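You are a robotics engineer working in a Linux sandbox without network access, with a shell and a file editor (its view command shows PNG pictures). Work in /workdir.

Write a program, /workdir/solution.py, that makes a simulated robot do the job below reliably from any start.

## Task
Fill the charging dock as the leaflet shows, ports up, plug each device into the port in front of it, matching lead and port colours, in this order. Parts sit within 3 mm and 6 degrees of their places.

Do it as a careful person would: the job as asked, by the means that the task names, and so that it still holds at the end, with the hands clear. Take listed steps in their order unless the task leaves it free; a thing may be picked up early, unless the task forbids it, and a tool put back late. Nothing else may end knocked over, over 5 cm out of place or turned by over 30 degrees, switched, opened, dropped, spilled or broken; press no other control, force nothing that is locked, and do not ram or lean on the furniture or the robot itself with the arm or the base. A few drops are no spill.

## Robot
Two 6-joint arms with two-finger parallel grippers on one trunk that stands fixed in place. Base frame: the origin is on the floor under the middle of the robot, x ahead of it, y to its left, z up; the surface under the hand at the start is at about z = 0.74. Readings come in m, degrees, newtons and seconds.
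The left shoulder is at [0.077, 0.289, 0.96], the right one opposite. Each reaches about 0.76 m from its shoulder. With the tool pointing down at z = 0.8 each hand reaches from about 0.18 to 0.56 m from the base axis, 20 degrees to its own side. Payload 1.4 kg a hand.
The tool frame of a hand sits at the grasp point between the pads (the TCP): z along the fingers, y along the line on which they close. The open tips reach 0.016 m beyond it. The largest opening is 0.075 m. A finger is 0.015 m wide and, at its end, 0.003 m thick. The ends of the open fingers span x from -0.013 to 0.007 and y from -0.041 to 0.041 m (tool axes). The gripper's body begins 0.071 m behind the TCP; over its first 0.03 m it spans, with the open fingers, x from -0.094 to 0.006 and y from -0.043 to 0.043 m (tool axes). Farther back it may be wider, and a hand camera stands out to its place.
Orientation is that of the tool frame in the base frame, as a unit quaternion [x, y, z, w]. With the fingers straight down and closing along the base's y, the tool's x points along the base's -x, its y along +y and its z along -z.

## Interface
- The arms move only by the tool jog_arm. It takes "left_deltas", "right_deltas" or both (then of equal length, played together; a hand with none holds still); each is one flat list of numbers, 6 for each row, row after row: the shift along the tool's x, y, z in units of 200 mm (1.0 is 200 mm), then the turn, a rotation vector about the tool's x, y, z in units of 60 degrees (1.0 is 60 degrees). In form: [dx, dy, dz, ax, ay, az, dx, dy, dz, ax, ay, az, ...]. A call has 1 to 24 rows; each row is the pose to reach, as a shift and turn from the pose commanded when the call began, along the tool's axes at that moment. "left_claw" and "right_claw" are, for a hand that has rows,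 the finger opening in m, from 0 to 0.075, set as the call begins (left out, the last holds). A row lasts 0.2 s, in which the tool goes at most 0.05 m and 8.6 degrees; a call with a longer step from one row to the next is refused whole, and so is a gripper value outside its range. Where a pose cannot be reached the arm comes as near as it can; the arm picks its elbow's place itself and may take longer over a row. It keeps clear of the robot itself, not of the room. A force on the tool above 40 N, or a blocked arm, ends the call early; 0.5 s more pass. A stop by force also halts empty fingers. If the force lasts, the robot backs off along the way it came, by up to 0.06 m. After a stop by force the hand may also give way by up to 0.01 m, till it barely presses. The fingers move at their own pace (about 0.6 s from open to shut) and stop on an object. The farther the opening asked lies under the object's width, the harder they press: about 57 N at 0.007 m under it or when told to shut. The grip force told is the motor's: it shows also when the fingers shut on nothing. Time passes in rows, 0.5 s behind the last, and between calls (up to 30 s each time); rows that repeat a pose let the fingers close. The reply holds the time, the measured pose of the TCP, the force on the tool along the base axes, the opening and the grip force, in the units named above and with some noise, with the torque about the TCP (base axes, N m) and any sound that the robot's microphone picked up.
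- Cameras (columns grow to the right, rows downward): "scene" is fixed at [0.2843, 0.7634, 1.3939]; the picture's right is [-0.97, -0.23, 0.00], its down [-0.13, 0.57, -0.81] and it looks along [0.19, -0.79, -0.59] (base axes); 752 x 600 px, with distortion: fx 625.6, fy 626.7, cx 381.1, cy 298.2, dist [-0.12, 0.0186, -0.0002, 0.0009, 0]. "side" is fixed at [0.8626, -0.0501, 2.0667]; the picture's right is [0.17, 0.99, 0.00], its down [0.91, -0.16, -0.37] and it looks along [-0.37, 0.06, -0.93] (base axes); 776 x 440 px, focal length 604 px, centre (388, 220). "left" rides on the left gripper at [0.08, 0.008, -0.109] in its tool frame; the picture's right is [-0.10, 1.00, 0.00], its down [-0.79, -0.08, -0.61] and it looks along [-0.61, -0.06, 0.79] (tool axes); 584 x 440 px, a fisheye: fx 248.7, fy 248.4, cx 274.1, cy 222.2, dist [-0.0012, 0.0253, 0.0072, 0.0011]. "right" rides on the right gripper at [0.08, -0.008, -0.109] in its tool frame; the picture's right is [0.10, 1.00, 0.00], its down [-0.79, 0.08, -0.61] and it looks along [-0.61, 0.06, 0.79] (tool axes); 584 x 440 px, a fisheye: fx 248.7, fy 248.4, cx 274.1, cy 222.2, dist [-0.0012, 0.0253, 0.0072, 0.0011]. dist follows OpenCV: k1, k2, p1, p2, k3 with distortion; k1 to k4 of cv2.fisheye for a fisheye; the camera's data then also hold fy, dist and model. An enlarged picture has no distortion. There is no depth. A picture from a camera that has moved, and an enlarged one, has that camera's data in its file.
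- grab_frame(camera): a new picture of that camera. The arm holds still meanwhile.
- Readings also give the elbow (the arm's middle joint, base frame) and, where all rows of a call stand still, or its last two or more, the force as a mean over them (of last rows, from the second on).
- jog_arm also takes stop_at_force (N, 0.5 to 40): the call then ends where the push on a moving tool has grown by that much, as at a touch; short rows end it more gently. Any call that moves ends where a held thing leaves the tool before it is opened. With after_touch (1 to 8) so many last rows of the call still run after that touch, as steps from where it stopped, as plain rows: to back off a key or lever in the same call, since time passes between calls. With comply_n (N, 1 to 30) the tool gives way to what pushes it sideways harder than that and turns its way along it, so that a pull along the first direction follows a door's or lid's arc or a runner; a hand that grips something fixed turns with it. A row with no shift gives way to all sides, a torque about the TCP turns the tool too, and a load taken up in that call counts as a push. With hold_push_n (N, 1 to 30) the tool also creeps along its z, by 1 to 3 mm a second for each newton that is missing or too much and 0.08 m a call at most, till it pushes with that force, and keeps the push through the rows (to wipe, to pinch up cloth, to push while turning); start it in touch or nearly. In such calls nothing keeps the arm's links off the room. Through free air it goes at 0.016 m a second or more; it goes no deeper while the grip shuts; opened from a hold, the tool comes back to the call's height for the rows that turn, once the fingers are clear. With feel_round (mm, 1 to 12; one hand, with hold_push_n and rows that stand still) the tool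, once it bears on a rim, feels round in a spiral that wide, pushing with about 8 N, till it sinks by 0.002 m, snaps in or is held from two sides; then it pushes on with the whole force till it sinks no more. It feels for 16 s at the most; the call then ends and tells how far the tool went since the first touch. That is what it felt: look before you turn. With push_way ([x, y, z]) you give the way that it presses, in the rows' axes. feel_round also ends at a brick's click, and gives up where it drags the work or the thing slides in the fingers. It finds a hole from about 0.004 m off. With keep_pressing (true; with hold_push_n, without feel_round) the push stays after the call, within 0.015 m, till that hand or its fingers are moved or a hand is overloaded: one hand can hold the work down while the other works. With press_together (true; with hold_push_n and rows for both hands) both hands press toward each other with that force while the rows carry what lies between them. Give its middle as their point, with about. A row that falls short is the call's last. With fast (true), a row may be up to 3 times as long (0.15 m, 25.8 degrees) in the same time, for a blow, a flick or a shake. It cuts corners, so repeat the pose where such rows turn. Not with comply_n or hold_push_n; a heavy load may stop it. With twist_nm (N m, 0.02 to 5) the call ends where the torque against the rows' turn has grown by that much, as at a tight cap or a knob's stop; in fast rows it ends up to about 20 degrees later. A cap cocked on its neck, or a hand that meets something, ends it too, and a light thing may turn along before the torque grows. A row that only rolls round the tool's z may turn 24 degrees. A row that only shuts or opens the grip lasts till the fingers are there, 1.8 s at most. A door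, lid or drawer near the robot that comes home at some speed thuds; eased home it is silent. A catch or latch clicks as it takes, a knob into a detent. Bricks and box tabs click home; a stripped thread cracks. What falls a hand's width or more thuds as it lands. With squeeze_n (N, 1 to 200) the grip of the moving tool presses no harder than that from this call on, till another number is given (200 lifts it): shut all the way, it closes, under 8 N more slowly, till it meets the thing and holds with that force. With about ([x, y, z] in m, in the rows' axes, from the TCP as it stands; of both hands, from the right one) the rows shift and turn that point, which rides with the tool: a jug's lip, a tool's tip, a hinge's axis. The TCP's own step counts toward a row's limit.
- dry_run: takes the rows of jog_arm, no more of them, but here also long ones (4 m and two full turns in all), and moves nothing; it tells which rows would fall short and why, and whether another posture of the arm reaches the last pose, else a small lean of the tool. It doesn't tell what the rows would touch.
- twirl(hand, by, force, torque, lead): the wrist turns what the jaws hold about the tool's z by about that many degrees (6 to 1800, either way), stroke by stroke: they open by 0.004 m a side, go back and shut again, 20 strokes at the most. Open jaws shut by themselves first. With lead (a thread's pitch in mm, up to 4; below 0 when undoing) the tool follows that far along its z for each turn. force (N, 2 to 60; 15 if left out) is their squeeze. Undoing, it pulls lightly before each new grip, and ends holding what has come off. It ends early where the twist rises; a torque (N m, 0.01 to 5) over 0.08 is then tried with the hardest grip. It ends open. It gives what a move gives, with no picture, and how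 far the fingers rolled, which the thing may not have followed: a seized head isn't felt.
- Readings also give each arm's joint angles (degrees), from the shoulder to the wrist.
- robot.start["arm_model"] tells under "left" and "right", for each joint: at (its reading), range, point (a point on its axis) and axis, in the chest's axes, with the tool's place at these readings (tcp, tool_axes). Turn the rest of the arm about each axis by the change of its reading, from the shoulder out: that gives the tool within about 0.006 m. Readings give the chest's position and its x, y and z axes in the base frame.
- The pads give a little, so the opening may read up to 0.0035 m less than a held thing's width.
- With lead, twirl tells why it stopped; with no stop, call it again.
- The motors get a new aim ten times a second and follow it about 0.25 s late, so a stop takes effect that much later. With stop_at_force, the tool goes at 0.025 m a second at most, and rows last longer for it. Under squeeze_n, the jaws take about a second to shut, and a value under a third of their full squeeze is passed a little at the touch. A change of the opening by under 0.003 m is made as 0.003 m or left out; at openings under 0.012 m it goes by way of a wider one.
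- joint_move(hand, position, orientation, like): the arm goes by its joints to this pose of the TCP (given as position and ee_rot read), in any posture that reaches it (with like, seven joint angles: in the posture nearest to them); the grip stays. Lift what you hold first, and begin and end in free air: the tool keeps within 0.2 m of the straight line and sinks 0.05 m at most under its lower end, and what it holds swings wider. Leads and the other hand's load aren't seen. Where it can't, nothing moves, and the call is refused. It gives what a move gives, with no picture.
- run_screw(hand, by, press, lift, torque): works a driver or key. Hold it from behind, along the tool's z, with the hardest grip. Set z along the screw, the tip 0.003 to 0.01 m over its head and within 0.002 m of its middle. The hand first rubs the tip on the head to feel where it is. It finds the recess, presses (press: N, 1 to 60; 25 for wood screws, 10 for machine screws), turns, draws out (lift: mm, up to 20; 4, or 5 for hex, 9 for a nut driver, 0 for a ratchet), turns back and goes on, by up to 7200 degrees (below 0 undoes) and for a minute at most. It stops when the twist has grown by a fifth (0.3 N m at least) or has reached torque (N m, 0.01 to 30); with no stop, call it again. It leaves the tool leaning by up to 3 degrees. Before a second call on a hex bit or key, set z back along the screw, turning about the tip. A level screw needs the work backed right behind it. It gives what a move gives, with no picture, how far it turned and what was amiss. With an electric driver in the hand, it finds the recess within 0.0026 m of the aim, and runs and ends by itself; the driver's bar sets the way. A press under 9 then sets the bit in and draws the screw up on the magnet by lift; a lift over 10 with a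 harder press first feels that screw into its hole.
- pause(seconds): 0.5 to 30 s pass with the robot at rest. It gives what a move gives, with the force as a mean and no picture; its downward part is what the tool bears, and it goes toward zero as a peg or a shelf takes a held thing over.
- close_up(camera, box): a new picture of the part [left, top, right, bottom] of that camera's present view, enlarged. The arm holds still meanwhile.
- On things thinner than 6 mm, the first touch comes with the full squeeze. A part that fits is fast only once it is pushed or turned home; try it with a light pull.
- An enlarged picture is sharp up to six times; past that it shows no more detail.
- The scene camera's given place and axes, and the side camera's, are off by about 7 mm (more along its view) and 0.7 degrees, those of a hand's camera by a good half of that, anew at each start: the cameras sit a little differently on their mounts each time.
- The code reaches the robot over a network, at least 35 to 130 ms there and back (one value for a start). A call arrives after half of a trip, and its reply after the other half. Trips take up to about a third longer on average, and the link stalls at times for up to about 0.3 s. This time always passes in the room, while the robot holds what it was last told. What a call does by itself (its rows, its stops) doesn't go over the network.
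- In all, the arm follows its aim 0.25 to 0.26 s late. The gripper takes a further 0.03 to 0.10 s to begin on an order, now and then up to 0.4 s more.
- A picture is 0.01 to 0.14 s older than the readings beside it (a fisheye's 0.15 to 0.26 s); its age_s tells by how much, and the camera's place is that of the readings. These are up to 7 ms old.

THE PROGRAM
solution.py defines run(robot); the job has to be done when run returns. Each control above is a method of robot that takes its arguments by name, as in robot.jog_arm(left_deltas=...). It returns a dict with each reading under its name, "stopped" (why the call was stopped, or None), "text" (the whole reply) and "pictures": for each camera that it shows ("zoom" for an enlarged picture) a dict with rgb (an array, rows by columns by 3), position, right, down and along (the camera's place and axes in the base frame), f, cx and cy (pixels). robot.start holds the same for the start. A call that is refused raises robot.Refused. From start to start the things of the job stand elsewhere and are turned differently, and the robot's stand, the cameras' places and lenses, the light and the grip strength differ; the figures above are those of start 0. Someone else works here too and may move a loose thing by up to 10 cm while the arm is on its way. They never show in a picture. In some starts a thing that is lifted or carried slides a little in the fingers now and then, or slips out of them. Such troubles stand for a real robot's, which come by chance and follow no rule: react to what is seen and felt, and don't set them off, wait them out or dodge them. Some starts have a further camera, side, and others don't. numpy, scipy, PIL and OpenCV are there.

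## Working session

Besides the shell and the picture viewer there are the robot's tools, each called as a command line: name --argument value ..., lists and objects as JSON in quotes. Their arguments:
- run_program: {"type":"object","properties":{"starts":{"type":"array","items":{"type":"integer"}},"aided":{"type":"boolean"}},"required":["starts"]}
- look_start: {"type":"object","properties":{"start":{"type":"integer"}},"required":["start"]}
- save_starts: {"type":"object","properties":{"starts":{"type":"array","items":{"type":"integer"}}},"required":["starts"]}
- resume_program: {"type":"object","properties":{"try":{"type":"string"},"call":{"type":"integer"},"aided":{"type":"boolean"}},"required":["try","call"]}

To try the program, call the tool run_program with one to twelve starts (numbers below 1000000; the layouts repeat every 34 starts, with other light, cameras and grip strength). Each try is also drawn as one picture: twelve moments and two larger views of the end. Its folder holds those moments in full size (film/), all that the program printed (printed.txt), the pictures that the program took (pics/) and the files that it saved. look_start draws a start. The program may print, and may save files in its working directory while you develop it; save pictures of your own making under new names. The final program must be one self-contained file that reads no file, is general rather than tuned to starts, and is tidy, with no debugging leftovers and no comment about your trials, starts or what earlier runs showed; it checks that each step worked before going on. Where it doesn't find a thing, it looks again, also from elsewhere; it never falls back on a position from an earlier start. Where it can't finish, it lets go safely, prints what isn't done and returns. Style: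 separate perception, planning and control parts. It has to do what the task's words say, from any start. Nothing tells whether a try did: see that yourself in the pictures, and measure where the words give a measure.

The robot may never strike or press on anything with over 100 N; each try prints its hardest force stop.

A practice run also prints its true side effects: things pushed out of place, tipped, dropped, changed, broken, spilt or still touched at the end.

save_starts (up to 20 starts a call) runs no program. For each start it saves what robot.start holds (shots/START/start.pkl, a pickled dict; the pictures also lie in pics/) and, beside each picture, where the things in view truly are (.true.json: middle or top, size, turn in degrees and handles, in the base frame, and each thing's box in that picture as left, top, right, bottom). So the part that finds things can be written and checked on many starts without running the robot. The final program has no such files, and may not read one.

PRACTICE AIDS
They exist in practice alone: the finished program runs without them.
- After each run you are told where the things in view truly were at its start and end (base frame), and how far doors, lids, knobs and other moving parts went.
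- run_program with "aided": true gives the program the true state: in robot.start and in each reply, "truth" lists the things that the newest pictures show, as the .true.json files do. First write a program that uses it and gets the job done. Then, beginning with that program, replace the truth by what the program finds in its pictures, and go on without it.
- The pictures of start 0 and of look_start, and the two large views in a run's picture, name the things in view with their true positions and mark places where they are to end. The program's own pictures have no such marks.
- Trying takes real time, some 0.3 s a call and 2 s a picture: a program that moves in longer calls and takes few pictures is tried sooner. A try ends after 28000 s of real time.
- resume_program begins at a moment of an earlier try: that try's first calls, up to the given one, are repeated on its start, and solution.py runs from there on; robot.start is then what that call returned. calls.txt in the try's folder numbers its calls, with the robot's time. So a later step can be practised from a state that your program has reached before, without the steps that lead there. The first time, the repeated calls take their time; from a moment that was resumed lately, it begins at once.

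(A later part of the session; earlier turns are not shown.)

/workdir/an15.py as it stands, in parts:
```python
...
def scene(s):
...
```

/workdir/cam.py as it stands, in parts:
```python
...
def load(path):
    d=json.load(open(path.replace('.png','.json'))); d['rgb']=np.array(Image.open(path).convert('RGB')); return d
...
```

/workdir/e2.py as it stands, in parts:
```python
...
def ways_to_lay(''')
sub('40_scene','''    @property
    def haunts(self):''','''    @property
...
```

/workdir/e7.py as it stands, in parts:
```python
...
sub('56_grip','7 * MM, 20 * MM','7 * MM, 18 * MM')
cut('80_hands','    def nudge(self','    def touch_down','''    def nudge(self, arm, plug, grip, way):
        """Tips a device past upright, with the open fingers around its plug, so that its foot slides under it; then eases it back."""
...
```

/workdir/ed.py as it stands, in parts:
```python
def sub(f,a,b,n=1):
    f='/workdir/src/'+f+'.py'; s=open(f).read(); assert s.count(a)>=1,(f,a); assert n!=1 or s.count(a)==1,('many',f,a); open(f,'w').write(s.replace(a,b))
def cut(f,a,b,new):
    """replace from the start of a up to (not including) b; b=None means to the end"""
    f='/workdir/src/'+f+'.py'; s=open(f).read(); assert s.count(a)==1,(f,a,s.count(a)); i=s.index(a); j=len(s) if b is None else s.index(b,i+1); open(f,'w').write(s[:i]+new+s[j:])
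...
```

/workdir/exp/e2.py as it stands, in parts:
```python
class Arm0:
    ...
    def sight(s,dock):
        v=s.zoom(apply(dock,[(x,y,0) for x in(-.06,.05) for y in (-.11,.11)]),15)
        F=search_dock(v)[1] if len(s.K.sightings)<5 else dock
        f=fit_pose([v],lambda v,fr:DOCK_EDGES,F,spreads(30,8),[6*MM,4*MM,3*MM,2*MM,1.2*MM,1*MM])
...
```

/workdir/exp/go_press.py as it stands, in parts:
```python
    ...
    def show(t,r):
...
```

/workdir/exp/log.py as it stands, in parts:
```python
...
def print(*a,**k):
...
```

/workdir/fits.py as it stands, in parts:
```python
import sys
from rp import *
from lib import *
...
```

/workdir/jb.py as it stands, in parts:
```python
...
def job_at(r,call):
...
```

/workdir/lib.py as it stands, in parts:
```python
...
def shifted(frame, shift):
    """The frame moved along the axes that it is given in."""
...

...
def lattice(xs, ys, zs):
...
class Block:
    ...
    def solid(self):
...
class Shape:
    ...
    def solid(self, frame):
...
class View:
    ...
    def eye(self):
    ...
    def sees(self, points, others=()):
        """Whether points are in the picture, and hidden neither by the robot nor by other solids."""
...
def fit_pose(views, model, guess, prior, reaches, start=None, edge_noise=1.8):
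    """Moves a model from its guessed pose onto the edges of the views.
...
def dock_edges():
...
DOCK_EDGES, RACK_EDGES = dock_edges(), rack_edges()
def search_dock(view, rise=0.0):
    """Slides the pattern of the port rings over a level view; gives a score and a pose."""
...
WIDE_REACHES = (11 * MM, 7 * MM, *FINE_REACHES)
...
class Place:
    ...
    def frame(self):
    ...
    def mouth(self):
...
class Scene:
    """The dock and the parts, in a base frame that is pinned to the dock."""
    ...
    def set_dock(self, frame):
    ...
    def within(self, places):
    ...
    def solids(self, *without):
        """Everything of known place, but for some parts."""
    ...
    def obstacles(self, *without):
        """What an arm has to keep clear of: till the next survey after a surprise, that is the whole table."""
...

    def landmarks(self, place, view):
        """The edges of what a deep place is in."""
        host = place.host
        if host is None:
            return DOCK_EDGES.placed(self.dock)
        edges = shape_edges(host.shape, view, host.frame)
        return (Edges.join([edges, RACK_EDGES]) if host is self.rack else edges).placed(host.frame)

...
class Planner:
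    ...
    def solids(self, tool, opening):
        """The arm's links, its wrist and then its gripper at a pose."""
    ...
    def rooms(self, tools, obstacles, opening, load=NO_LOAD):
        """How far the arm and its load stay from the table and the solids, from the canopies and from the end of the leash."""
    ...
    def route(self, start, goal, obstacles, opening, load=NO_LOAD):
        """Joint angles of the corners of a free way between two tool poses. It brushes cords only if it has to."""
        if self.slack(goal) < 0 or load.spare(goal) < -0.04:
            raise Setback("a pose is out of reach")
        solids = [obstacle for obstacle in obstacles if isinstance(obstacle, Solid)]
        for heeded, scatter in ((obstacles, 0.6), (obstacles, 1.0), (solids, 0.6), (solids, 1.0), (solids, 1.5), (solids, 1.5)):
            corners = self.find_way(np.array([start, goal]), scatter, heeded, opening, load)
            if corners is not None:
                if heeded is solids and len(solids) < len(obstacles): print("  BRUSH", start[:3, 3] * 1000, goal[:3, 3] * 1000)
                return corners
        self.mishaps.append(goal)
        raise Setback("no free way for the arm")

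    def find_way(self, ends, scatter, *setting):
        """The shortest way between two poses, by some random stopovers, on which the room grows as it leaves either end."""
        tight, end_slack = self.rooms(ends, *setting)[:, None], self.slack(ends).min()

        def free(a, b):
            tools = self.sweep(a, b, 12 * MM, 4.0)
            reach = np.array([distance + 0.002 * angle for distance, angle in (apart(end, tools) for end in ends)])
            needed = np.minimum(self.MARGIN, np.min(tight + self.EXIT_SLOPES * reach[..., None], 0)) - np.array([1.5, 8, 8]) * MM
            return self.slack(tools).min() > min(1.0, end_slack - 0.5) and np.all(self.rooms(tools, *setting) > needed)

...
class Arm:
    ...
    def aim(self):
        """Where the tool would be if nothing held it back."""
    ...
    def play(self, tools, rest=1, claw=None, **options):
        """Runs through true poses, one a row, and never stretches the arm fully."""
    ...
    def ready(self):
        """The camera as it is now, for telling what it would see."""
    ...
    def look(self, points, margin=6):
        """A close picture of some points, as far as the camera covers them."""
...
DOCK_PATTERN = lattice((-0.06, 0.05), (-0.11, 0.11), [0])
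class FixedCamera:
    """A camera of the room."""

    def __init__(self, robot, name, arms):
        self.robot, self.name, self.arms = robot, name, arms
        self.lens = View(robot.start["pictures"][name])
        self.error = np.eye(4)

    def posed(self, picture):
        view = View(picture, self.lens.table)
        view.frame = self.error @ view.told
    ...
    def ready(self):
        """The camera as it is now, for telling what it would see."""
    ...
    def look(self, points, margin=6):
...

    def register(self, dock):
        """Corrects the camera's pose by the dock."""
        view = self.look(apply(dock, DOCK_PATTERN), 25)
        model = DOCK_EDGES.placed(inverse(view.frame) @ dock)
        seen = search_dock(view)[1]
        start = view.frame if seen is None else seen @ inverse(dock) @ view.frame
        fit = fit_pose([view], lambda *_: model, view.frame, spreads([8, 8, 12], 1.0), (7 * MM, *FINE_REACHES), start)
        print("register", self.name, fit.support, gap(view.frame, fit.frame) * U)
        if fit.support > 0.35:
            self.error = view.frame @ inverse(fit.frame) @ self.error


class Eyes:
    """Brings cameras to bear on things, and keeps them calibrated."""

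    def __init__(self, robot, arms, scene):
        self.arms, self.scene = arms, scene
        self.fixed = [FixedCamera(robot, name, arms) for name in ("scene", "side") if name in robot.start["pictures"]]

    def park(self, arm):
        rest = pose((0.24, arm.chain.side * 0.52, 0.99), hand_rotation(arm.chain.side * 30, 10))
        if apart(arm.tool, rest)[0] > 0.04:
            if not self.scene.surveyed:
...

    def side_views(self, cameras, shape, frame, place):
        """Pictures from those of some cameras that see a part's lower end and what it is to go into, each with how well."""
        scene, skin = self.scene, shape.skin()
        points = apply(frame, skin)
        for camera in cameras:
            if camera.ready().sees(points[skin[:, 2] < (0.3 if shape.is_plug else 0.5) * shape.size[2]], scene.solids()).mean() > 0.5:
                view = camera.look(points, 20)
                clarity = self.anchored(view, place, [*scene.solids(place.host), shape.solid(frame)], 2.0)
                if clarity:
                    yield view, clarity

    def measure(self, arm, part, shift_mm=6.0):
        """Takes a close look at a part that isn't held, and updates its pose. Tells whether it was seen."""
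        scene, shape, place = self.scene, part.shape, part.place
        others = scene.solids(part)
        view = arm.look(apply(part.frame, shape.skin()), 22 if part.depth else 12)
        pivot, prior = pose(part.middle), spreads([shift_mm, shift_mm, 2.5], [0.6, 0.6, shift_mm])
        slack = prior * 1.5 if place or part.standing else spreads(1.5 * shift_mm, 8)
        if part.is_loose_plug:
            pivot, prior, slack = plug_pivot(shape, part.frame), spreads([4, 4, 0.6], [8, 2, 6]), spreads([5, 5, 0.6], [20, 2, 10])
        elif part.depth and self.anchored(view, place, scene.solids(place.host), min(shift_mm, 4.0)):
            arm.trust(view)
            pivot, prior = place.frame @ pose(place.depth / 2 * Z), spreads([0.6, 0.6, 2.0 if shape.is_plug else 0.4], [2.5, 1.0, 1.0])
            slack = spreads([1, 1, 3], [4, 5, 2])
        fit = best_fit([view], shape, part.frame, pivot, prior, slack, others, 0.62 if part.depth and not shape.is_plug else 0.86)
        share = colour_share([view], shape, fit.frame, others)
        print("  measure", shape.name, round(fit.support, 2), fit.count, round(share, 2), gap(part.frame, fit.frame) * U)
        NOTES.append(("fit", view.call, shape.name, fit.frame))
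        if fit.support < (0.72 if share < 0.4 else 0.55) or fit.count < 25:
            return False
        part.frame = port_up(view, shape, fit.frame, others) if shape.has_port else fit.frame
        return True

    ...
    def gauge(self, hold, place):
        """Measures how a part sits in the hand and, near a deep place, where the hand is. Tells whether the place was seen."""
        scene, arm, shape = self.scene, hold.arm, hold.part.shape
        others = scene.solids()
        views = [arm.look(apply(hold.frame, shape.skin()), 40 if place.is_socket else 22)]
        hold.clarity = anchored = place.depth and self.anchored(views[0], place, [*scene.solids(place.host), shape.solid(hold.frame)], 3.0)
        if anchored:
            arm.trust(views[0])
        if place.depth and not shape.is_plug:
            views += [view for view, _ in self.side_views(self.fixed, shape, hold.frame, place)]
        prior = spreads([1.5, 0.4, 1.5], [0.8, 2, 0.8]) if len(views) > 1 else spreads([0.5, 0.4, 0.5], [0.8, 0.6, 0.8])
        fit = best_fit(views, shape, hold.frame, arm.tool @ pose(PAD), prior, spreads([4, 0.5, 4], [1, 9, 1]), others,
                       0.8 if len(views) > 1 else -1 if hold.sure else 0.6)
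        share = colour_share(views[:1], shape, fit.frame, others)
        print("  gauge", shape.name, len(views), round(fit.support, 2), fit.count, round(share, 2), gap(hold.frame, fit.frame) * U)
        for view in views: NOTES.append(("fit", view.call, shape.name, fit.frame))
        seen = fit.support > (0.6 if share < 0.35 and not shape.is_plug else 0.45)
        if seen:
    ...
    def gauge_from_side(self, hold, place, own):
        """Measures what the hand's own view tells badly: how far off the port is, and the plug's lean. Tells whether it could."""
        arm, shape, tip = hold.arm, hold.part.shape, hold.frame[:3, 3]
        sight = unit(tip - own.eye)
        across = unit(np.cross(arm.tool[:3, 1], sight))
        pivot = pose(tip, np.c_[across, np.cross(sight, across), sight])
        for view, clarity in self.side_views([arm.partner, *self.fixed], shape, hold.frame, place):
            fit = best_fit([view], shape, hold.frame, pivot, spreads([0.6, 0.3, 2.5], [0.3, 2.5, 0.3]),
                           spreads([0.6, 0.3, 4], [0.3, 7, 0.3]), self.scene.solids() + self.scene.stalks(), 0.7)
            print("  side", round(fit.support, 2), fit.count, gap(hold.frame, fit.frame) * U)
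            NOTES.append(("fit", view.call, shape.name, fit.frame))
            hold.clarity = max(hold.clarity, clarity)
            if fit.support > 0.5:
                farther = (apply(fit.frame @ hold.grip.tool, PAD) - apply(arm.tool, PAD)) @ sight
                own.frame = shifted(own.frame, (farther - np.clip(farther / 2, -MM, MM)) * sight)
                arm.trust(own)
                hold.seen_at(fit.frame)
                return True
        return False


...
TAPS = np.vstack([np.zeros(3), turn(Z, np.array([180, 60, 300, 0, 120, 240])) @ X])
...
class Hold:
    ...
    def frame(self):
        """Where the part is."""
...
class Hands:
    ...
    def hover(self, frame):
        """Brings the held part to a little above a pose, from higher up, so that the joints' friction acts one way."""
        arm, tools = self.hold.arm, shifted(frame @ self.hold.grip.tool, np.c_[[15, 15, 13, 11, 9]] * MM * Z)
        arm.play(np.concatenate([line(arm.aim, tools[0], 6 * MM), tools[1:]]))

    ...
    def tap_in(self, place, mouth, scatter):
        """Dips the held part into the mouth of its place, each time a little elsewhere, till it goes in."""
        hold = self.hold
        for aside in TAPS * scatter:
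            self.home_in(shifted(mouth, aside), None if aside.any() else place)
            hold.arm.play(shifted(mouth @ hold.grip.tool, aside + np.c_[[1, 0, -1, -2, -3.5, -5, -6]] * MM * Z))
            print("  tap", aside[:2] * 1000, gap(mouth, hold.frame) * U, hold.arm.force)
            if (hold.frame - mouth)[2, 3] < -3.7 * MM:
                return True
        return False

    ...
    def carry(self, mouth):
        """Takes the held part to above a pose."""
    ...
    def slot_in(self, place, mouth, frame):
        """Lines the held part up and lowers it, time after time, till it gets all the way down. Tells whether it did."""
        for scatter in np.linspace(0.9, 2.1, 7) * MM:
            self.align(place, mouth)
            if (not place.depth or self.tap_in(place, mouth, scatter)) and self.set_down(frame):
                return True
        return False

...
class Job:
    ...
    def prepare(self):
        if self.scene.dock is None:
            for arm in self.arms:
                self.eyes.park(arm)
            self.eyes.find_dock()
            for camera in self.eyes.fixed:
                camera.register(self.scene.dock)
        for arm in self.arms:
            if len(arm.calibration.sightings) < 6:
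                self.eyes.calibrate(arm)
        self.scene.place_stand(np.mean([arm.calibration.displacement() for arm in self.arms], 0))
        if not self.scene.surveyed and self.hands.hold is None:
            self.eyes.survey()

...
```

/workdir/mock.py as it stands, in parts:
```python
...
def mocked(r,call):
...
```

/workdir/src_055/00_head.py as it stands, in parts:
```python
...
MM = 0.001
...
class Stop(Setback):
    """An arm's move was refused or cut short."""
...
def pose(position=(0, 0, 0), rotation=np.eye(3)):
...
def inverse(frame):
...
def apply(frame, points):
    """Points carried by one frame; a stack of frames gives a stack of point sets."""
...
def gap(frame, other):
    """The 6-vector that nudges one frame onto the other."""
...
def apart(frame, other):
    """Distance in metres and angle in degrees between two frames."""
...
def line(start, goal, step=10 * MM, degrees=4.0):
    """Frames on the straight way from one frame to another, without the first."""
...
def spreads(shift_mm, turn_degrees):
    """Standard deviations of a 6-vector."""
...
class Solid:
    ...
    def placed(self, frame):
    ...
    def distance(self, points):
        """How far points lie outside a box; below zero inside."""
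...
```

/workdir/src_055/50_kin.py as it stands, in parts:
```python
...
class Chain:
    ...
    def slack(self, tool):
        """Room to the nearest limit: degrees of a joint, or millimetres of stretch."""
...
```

View /workdir/pics/a.png

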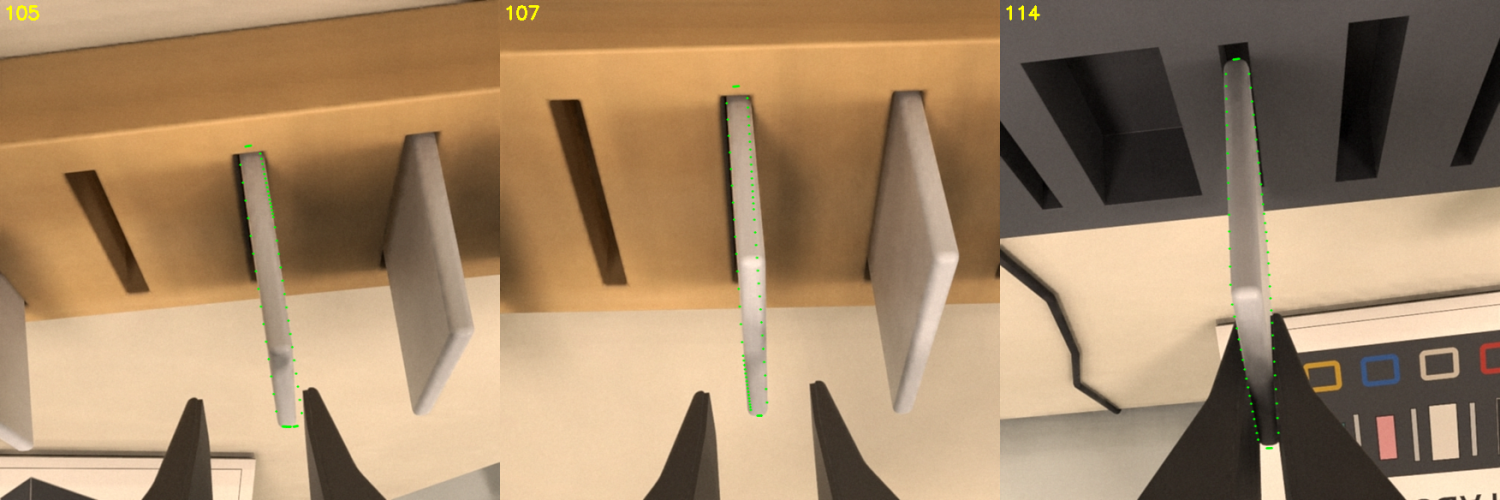

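```bash
cd /workdir && cat src/50_kin.py | sed -n 40,93p; cat > an115.py <<'E'
from mock import *
for run,c in (('055_start106',755),('049_start104',350),('055_start110',2239)):
    r=Run(run); job=mocked(r,c); h=job.hands.hold
    S=pickle.load(open(r.d+'/snaps.pkl','rb')); print(run,max(x for x in S if x<=c))
    if h is None: print('no hold'); continue
    a=h.arm; obs=job.scene.obstacles(h.part)
    print(h.part.shape.name,a.name,a.aim[:3,3],h.frame[:3,3])
    for dx in (0,-0.03):
        T=lib.shifted(a.aim,lib.lattice([dx],[0],np.arange(0,0.21,0.02)))
        print(' slack',a.planner.slack(T).round(0)); print(' room',(a.planner.rooms(T,obs+a.partner.solids(),a.opening,a.load)[:,0]*1000).round(0))
E
python3 an115.py
```

```text
        frames = np.stack(list(itertools.accumulate(np.moveaxis(steps, -3, 0), np.matmul)), -3)
        points = dot(frames[..., :3, :3], self.points[:, None]) + frames[..., :3, 3]
        return points, dot(frames[..., :3, :3], self.axes[:, None]), frames[..., 5, :, :] @ self.tool

    def crook(self, points, axes):
        """Where the forearm, which first stands off from the elbow, turns toward the wrist."""
        forearm = (points[..., 3:4, :] - points[..., 2:3, :]) * np.cos(np.radians(self.zero[2]))
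        return points[..., 3, :] - dot(turn(axes[..., 2, :], self.zero[2]), forearm)

    def forward(self, angles):
        return self.links(angles)[2]

    def solve(self, tool):
        """Joint angles for a tool pose, and how many metres are left before the arm is stretched."""
        offset, upper, lower, drop = self.lengths
        crossing = (tool @ self.crossing)[..., :3] - self.root
        bearing = np.arctan2(crossing[..., 1], crossing[..., 0])
        out = unit(crossing * (1, 1, 0))
        tool_x, tool_y, tool_z = (tool[..., :3, k] for k in range(3))
        pitch = np.arctan2(dot(tool_z, out), tool_z[..., 2]) % (2 * np.pi)
        swing = np.arcsin(np.clip(dot(tool_z, np.cross(Z, out)), -1, 1))
        hinge = np.cos(pitch)[..., None] * out - np.sin(pitch)[..., None] * Z
        roll = np.arctan2(dot(hinge, tool_y), dot(hinge, tool_x))
        far = dot(crossing, out) - offset - drop * np.sin(pitch)
        high = crossing[..., 2] - drop * np.cos(pitch)
        span = np.hypot(far, high)
        bend = np.arccos(np.clip((span ** 2 - upper ** 2 - lower ** 2) / (2 * upper * lower), -1, 1))
        lean = np.arctan2(far, high) - np.arctan2(lower * np.sin(bend), upper + lower * np.cos(bend))
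        angles = [-self.side * bearing, lean, bend, pitch - lean - bend, self.side * swing, self.side * roll]
        return np.degrees(np.stack(angles, -1)) + self.zero, upper + lower - span

    def bearing(self, tool, point, forces):
        """The aims at which the soft joints keep the tool at a pose while it pushes at a point with each of some forces."""
        angles = self.solve(tool)[0]
        points, axes, model = self.links(angles)
        aims = angles + np.degrees(forces @ np.cross(axes, point - points).T / JOINT_STIFFNESS)
        aims = np.clip(aims, np.minimum(self.limits[:, 0] + 4, angles), np.maximum(self.limits[:, 1] - 4, angles))
        return self.forward(aims) @ inverse(model) @ tool

    def drawn_in(self, tools, least_spare):
        """The poses, moved toward the shoulder where the arm would be all but stretched."""
        angles, spare = self.solve(tools)
        points = self.links(angles)[0]
        return shifted(tools, np.maximum(least_spare - spare, 0)[..., None] * unit(points[..., 1, :] - points[..., 3, :]))

    def slack(self, tool):
        """Room to the nearest limit: degrees of a joint, or millimetres of stretch."""
        angles, spare = self.solve(tool)
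        return np.minimum(np.minimum(angles - self.limits[:, 0], self.limits[:, 1] - angles).min(-1), spare / MM)


def chains_of(start):
    chest = pose(start["chest position"], Rotation.from_matrix(np.array(start["chest axes"]).T).as_matrix())
    return {hand: Chain(start["arm_model"][hand], chest) for hand in ("left", "right")}
055_start106 755
big battery pack left [ 0.49 -0.11  0.9 ] [ 0.49 -0.11  0.79]
 slack [ 54.  54.  54.  54.  45.  36.  26.  16.   5.  -6. -18.]
 room [13. 13. 20. 32. 32. 32. 32. 32. 32. 32. 32.]
 slack [52. 52. 52. 52. 52. 51. 41. 30. 19.  7. -5.]
 room [13. 13. 20. 32. 32. 32. 32. 32. 32. 32. 32.]
049_start104 350
speaker left [0.63 0.05 0.84] [0.63 0.05 0.76]
 slack [ 27.  23.  17.  12.   5.  -2. -10. -19. -28. -38. -48.]
 room [26. 32. 32. 32. 32. 32. 32. 32. 32. 32. 32.]
 slack [ 52.  48.  42.  36.  29.  22.  14.   5.  -5. -15. -26.]
 room [26. 28. 32. 32. 32. 32. 32. 32. 32. 32. 32.]
055_start110 2239
speaker right [ 0.34 -0.07  0.84] [ 0.34 -0.07  0.76]
 slack [ 35.  31.  27.  23.  19.  14.  10.   5.   0.  -5. -11.]
 room [20. 32. 32. 32. 32. 32. 32. 32. 32. 32. 32.]
 slack [37. 33. 29. 25. 21. 16. 12.  7.  3. -2. -8.]
 room [20. 32. 32. 32. 32. 32. 32. 32. 32. 32. 32.]
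```

```bash
cd /workdir && grep -n "class Stop" -B6 -A3 src/00_head.py; sed -n 55,92p src/20_view.py; cat exp/log.py | sed -n 1,80p | grep -n "error\|fixed\|def \|SNAP" ; cat > an116.py <<'E'
import re,glob,sys
from jb import *
out=[]
for d in sorted(glob.glob('runs/055_start*')+glob.glob('runs/049_start*')):
    r=Run(d[5:]); job=job_at(r,100); ch={a.name:a.chain for a in job.arms}
    for l in open(d+'/out.txt'):
        m=re.match(r'\[(\d+)\]\s+align',l)
        if m:
            k=int(m[1])
            while r.log[k][0]!='jog_arm': k-=1
            h='left' if 'left_deltas' in r.log[k][1] else 'right'; q=r.log[k][2]
            T=lib.pose(q[h+'_position'],Rotation.from_quat(q[h+'_ee_rot']).as_matrix())
            s=ch[h].slack(T)
            if s<4: out.append((d[-3:],k,round(float(s),1)))
print(out)
E
python3 an116.py
```

```text
17-
18-
19-class Setback(Exception):
20-    """A step did not go as planned; the job takes stock and tries again."""
21-
22-
23:class Stop(Setback):
24-    """An arm's move was refused or cut short."""
25-
26-
        """Unit directions, in the base frame, of the lines of sight through pixels."""
        pixels = np.asarray(pixels, float).reshape(-1, 1, 2)
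        matrix = np.array([[self.focal[0], 0, self.centre[0]], [0, self.focal[1], self.centre[1]], [0, 0, 1]])
        if self.lens == "fisheye":
            flat = cv2.fisheye.undistortPoints(pixels, matrix, self.dist)
        else:
            flat = cv2.undistortPoints(pixels, matrix, self.dist if self.lens else None)
        flat = flat.reshape(-1, 2)
        return unit(np.c_[flat, np.ones(len(flat))]) @ self.frame[:3, :3].T

    def on_level(self, pixels, z):
        rays = self.rays(pixels)
        return self.eye + rays * ((z - self.eye[2]) / np.minimum(rays[:, 2], -1e-3))[:, None]

    def shows(self, pixels, margin=2):
        u, v = pixels[..., 0], pixels[..., 1]
        return (u >= margin) & (v >= margin) & (u < self.width - 1 - margin) & (v < self.height - 1 - margin)

    def sees(self, points, others=()):
        """Whether points are in the picture, and hidden neither by the robot nor by other solids."""
        return (self.shows(self.project(points)) & in_sight(self.eye, points, self.blockers)
                & in_sight(self.eye, points, others, -0.3 * MM))

    def box_around(self, points, margin):
        """The part of the picture that holds some points, no smaller than enlarging is worth."""
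        pixels = self.project(points)
        pixels = pixels[pixels[:, 0] > -1e3]
        if not len(pixels):
            raise Setback("the camera looks the wrong way")
        size = np.array([self.width, self.height]) - 1
        low, high = np.clip(pixels.min(0) - margin, 0, size), np.clip(pixels.max(0) + margin, 0, size)
        half = np.maximum((high - low) / 2, 42)
        middle = np.clip((low + high) / 2, half, size - half)
        return [int(value) for value in np.r_[middle - half, middle + half]]

    def sample(self, pixels, layer=None):
        """Values of the picture, or of a layer of the same size, between pixels."""
        layer = self.image if layer is None else layer
2:def _shapes(g): return {s.name:s for s in (g['DIVIDER'],g['RACK'],*g['DEVICES'],*g['WIDE_PLUGS'],*g['NARROW_PLUGS'])}
3:def dump_job(job,g):
5:        def persistent_id(s,o):
14:def load_job(text,robot,g):
16:        def persistent_load(s,p):
26:    def __init__(s, robot):
28:    def _strip(s,r):
32:    def __getattr__(s,name):
35:        def call(**kw):
45:def print(*a,**k):
50:def _vi(self,picture,table=None):
56:def _vpack(v): return (v.frame,v.table,[(s.corners,s.normals,s.offsets) for s in v.blockers])
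58:_SNAPS={}
59:def SNAP(job): _SNAPS[len(_rec.log)-1]=dump_job(job,globals())
60:def _snapped(f):
61:    def g(self,*a,**k):
62:        if _rec and len(_rec.log)-1 not in _SNAPS: SNAP(self)
70:def _w(self):
76:def run(robot):
[('t96', 1610, 2.3), ('t99', 175, 3.0), ('t99', 177, 1.0), ('114', 116, 0.8), ('114', 119, 1.0)]
```

```bash
cd /workdir && python3 - <<'E'
from ed import *
sub('72_eyes','''    """A camera of the room."""
''','''    """A camera of the room. Once it is `registered`, the `error` of its pose is known."""
''')
sub('72_eyes','        self.error = np.eye(4)\n','        self.error, self.registered = np.eye(4), False\n')
cut('72_eyes','    def register(self, dock):','\n\nclass Eyes','''    def register(self, scene):
        """Corrects the camera's pose by the dock, if enough of that is in sight."""
        view = self.look(apply(scene.dock, DOCK_PATTERN), 25)
        edges, seen = scene.dock_edges(), search_dock(view)[1]
        model = edges[view.sees(edges.points, scene.solids())].placed(inverse(view.told))
        starts = [view.told] + ([] if seen is None else [seen @ inverse(scene.dock) @ view.told])
        fits = [fit_pose([view], lambda *_: model, view.told, spreads([8, 8, 12], 1.0), WIDE_REACHES[1:], start) for start in starts]
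        fit = max(fits, key=lambda fit: fit.count)
        print("register", self.name, fit.support, fit.count, gap(view.told, fit.frame) * U)
        if fit.support > 0.66 and fit.count > 150 and apart(view.told, fit.frame)[0] < 0.045:
            self.error, self.registered = view.told @ inverse(fit.frame), True
''')
sub('72_eyes','''    def side_views(self, cameras''','''    def registered_cameras(self):
        """The room's cameras whose poses are known. One that an arm has kept from seeing the dock has another try."""
        for camera in self.fixed:
            if not camera.registered and camera.ready().sees(self.scene.dock_edges().points, self.scene.solids()).sum() > 220:
                camera.register(self.scene)
        return [camera for camera in self.fixed if camera.registered]

    def side_views(self, cameras''')
sub('72_eyes','self.side_views(self.fixed, shape','self.side_views(self.registered_cameras(), shape')
sub('72_eyes','self.side_views([arm.partner, *self.fixed], shape','self.side_views([arm.partner, *self.registered_cameras()], shape')
sub('90_job','''            for camera in self.eyes.fixed:
                camera.register(self.scene.dock)
''','''            self.eyes.registered_cameras()
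''')
sub('40_scene','''    def landmarks(self, place, view):''','''    def dock_edges(self):
        """The dock's edges, but for the rims of filled holes, which hardly show."""
        edges = DOCK_EDGES.placed(self.dock)
        for part in self.within(self.slots + self.pockets):
            edges = edges[part.shape.solid(part.place.frame).distance(edges.points) > 2 * MM]
        return edges

    def landmarks(self, place, view):''')
sub('40_scene','            return DOCK_EDGES.placed(self.dock)\n','            return self.dock_edges()\n')
sub('72_eyes','slack = spreads([1, 1, 3], [4, 5, 2])','slack = spreads([1, 1, 3], [4, 5 if shape.is_plug else 2.5, 2])')
sub('80_hands','''        arm.play(np.concatenate([line(arm.aim, tools[0], 6 * MM), tools[1:]]))''','''        if arm.planner.slack(tools[-1]) < -0.5:
            raise Stop(f"the {arm.name} arm does not reach that far in this grip")
        arm.play(np.concatenate([line(arm.aim, tools[0], 6 * MM), tools[1:]]))''')
sub('80_hands','''            if (hold.frame - mouth)[2, 3] < -3.7 * MM:
                return True''','''            miss = (hold.frame - mouth)[:3, 3] - aside
            if miss[2] < -3.7 * MM and np.abs(miss[:2]).max() < 5 * MM:
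                return True''')
sub('80_hands','for aside in TAPS * scatter:','for aside in TAPS * scatter @ mouth[:3, :3].T:')
sub('80_hands','for scatter in np.linspace(0.9, 2.1, 7) * MM:','for scatter in SCATTERS:')
sub('80_hands','''SWAY = ''','''SCATTERS = np.array([(0.9, 0.9, 0), (1.3, 1.2, 0), (3, 0.7, 0), (1.9, 2, 0), (4.8, 1.1, 0)]) * MM
SWAY = ''')
sub('54_plan','''        for heeded, scatter in ((obstacles, 0.6), (obstacles, 1.0), (solids, 0.6), (solids, 1.0), (solids, 1.5), (solids, 1.5)):
            corners = self.find_way(np.array([start, goal]), scatter, heeded, opening, load)''','''        for heeded, scatter, narrows in ((obstacles, 0.6, 0), (obstacles, 1.0, 0), (solids, 0.6, 0), (solids, 1.0, 0),
                                         (obstacles, 1.0, 0.03), (solids, 1.5, 0.03), (solids, 1.5, 0.04)):
            corners = self.find_way(np.array([start, goal]), scatter, narrows, heeded, opening, load)''')
sub('54_plan','''    def find_way(self, ends, scatter, *setting):
        """The shortest way between two poses, by some random stopovers, on which the room grows as it leaves either end."""''','''    def find_way(self, ends, scatter, narrows, *setting):
        """The shortest way between two poses, by some random stopovers, on which the room grows beyond the `narrows` at either end."""''')
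sub('54_plan','''            needed = np.minimum(self.MARGIN, np.min(tight + self.EXIT_SLOPES * reach[..., None], 0)) - np.array([1.5, 8, 8]) * MM''','''            growing = tight + self.EXIT_SLOPES * np.maximum(reach - narrows, 0)[..., None]
            needed = np.minimum(self.MARGIN, growing.min(0)) - np.array([1.5, 8, 8]) * MM''')
E
python3 build.py exp/log.py; grep -n "def likeness\|def in_sight" -A8 src/00_head.py | head -20
cat > an117.py <<'E'
import re,glob,sys
from mock import *
# registration on all logged views
for d in sorted(glob.glob('runs/055_start*')+glob.glob('runs/04[89]_start*')+glob.glob('runs/036_start*')):
    r=Run(d[5:]); job=None
    for l in open(d+'/out.txt'):
        m=re.match(r'\[(\d+)\] register (\w+) (\S+) (.*)',l)
        if not m: continue
        job=job or job_at(r,100)
        sc=lib.Scene(); sc.set_dock(job.scene.dock)
        cam=[c for c in job.eyes.fixed if c.name==m[2]][0]; v=r.view(int(m[1])); v.frame=v.told
        cam.look=lambda *a: v; cam.registered=False
        import io,contextlib; b=io.StringIO()
        with contextlib.redirect_stdout(b): cam.register(sc)
        n=v.sees(sc.dock_edges().points,sc.solids()).sum()
        t=b.getvalue().split(' ',4)
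        if float(m[3])<0.85 or float(t[2])<0.85 or n<300: print(d[5:],m[2],m[3][:4],'->',cam.registered,n,t[2][:4],t[3],t[4].strip())
r=Run('055_start106'); job=mocked(r,755); h=job.hands.hold
job.hands.carry(lib.pose((0.31,0.012,0.74))); print('ok',h.frame[:3,3])
E
python3 an117.py
```

```text
174:def in_sight(eye, points, solids, margin=MM):
175-    seen = np.ones(points.shape[:-1], bool)
176-    for solid in solids:
177-        seen &= solid.entry(eye, points, margin) >= 1
178-    return seen
036_start72 scene 0.82 -> True 375 0.82 308 [ 7.4   3.99  6.29  0.18 -0.47  0.09]
036_start77 scene 0.76 -> True 772 0.76 590 [ -0.4    1.82 -24.51   0.17  -0.09  -0.01]
036_start78 scene 0.0 -> False 0 0.0 0 [ 0.  0. -0.  0. -0.  0.]
048_start82 scene 0.74 -> True 651 0.74 477 [-3.12  4.76 -4.81  0.27  0.19 -0.23]/workdir/lib.py:564: RuntimeWarning: divide by zero encountered in scalar divide
  widths = np.concatenate([np.full(len(m.weights), reach * m.view.focal[0] / np.linalg.norm(
Traceback (most recent call last):
  File "/workdir/an117.py", line 9, in <module>
    job=job or job_at(r,100)
               ~~~~~~^^^^^^^
  File "/workdir/jb.py", line 9, in job_at
    S=pickle.load(open(r.d+'/snaps.pkl','rb')); k=max(x for x in S if x<=call)
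                                                  ~~~^^^^^^^^^^^^^^^^^^^^^^^^^
ValueError: max() iterable argument is empty
```

```bash
cd /workdir && ls && wc -l src/*.py && cat an117.py && cat jb.py && cat mock.py
```

```text
an1.py
an10.py
an101.py
an102.py
an103.py
an104.py
an105.py
an11.py
an110.py
an111.py
an112.py
an113.py
an114.py
an115.py
an116.py
an117.py
an12.py
an13.py
an14.py
an15.py
an16.py
an17.py
an18.py
an19.py
an2.py
an20.py
an21.py
an22.py
an23.py
an24.py
an25.py
an26.py
an27.py
an28.py
an29.py
an3.py
an30.py
an31.py
an32.py
an33.py
an34.py
an35.py
an36.py
an37.py
an38.py
an39.py
an4.py
an40.py
an41.py
an42.py
an43.py
an44.py
an45.py
an46.py
an47.py
an48.py
an49.py
an5.py
an50.py
an51.py
an52.py
an53.py
an54.py
an55.py
an56.py
an57.py
an58.py
an59.py
an6.py
an60.py
an61.py
an62.py
an63.py
an64.py
an65.py
an66.py
an67.pkl
an67.py
an68.py
an69.py
an7.py
an70.py
an71.py
an72.py
an73.py
an74.py
an75.py
an8.py
an80.py
an81.py
an82.py
an83.py
an84.py
an85.py
an86.py
an87.py
an88.py
an89.py
an9.py
an90.py
an91.py
an92.py
an93.py
an94.py
an95.py
an96.py
an97.py
an98.py
build.py
cal.pkl
cal2.pkl
cam.py
clean.py
docks.pkl
e1.py
e2.py
e3.py
e4.py
e5.py
e6.py
e60.py
e61.py
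e62.py
e7.py
e8.py
ed.py
exp
fin.py
fits.py
jb.py
lib.py
lib_old.py
mf.py
mock.py
mont.py
o.sh
pics
pv.py
rep.py
replay.py
res.py
rp.py
runs
shots
sl.py
sm.py
snaps
solution.py
solution_036.py
src
src_049
src_055
src_ctx10
src_ctx11
src_ctx12
src_ctx13
src_ctx14
src_ctx17
src_ctx6
src_ctx7
src_ctx8
src_ctx9
src_old
start0
tp.py
tr.py
   178 src/00_head.py
   139 src/10_parts.py
   293 src/20_view.py
    55 src/30_dock.py
    15 src/32_fingers.py
   136 src/34_search.py
    93 src/36_fit.py
    81 src/38_leads.py
   308 src/40_scene.py
    93 src/50_kin.py
    93 src/52_calib.py
   179 src/54_plan.py
   226 src/56_grip.py
   132 src/58_places.py
   173 src/70_arm.py
   486 src/72_eyes.py
   431 src/80_hands.py
   267 src/90_job.py
  3378 total
import re,glob,sys
from mock import *
# registration on all logged views
for d in sorted(glob.glob('runs/055_start*')+glob.glob('runs/04[89]_start*')+glob.glob('runs/036_start*')):
    r=Run(d[5:]); job=None
    for l in open(d+'/out.txt'):
        m=re.match(r'\[(\d+)\] register (\w+) (\S+) (.*)',l)
        if not m: continue
        job=job or job_at(r,100)
        sc=lib.Scene(); sc.set_dock(job.scene.dock)
        cam=[c for c in job.eyes.fixed if c.name==m[2]][0]; v=r.view(int(m[1])); v.frame=v.told
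        cam.look=lambda *a: v; cam.registered=False
        import io,contextlib; b=io.StringIO()
        with contextlib.redirect_stdout(b): cam.register(sc)
        n=v.sees(sc.dock_edges().points,sc.solids()).sum()
        t=b.getvalue().split(' ',4)
        if float(m[3])<0.85 or float(t[2])<0.85 or n<300: print(d[5:],m[2],m[3][:4],'->',cam.registered,n,t[2][:4],t[3],t[4].strip())
r=Run('055_start106'); job=mocked(r,755); h=job.hands.hold
job.hands.carry(lib.pose((0.31,0.012,0.74))); print('ok',h.frame[:3,3])
"""helper: job snapshots"""
import pickle
from fits import *
import lib
lib.NOTES=[]
_src=open('exp/log.py').read().split('import pickle as _pk, builtins')[0]
exec(_src)
def job_at(r,call):
    S=pickle.load(open(r.d+'/snaps.pkl','rb')); k=max(x for x in S if x<=call)
    return load_job(S[k],None,vars(lib))
"""kinematic stand-in: pictures are not available"""
from jb import *
from scipy.spatial.transform import Rotation
np.set_printoptions(suppress=True,precision=2,linewidth=200)
lib.U=np.r_[[1000]*3,[57.3]*3]
class Mock:
    class Refused(Exception): pass
    def __init__(s,job): s.job=job; s.n=0
    def jog_arm(s,**kw):
        a=[a for a in s.job.arms if a.name+'_deltas' in kw][0]; n=a.name; s.n+=1
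        d=np.array(kw[n+'_deltas']).reshape(-1,6)*lib.ROW_UNITS
        rows=np.concatenate([a.command[None],lib.nudged(a.command,d)]); dist,ang=lib.apart(rows[:-1],rows[1:])
        if dist.max()>0.05 or ang.max()>8.6: raise s.Refused(f'{dist.max()} {ang.max()}')
        t=rows[-1]; q=np.zeros(7); q[lib.JOINTS]=a.chain.solve(t)[0]
        return {n+'_position':t[:3,3],n+'_ee_rot':Rotation.from_matrix(t[:3,:3]).as_quat(),n+'_width':kw.get(n+'_claw',a.opening),n+'_ft_force':[0,0,0],n+'_finger_force':8,n+'_joint angles':q,'stopped':None,'text':''}
def mocked(r,call):
    job=job_at(r,call); m=Mock(job)
    for a in job.arms: a.robot=m
    return job
```

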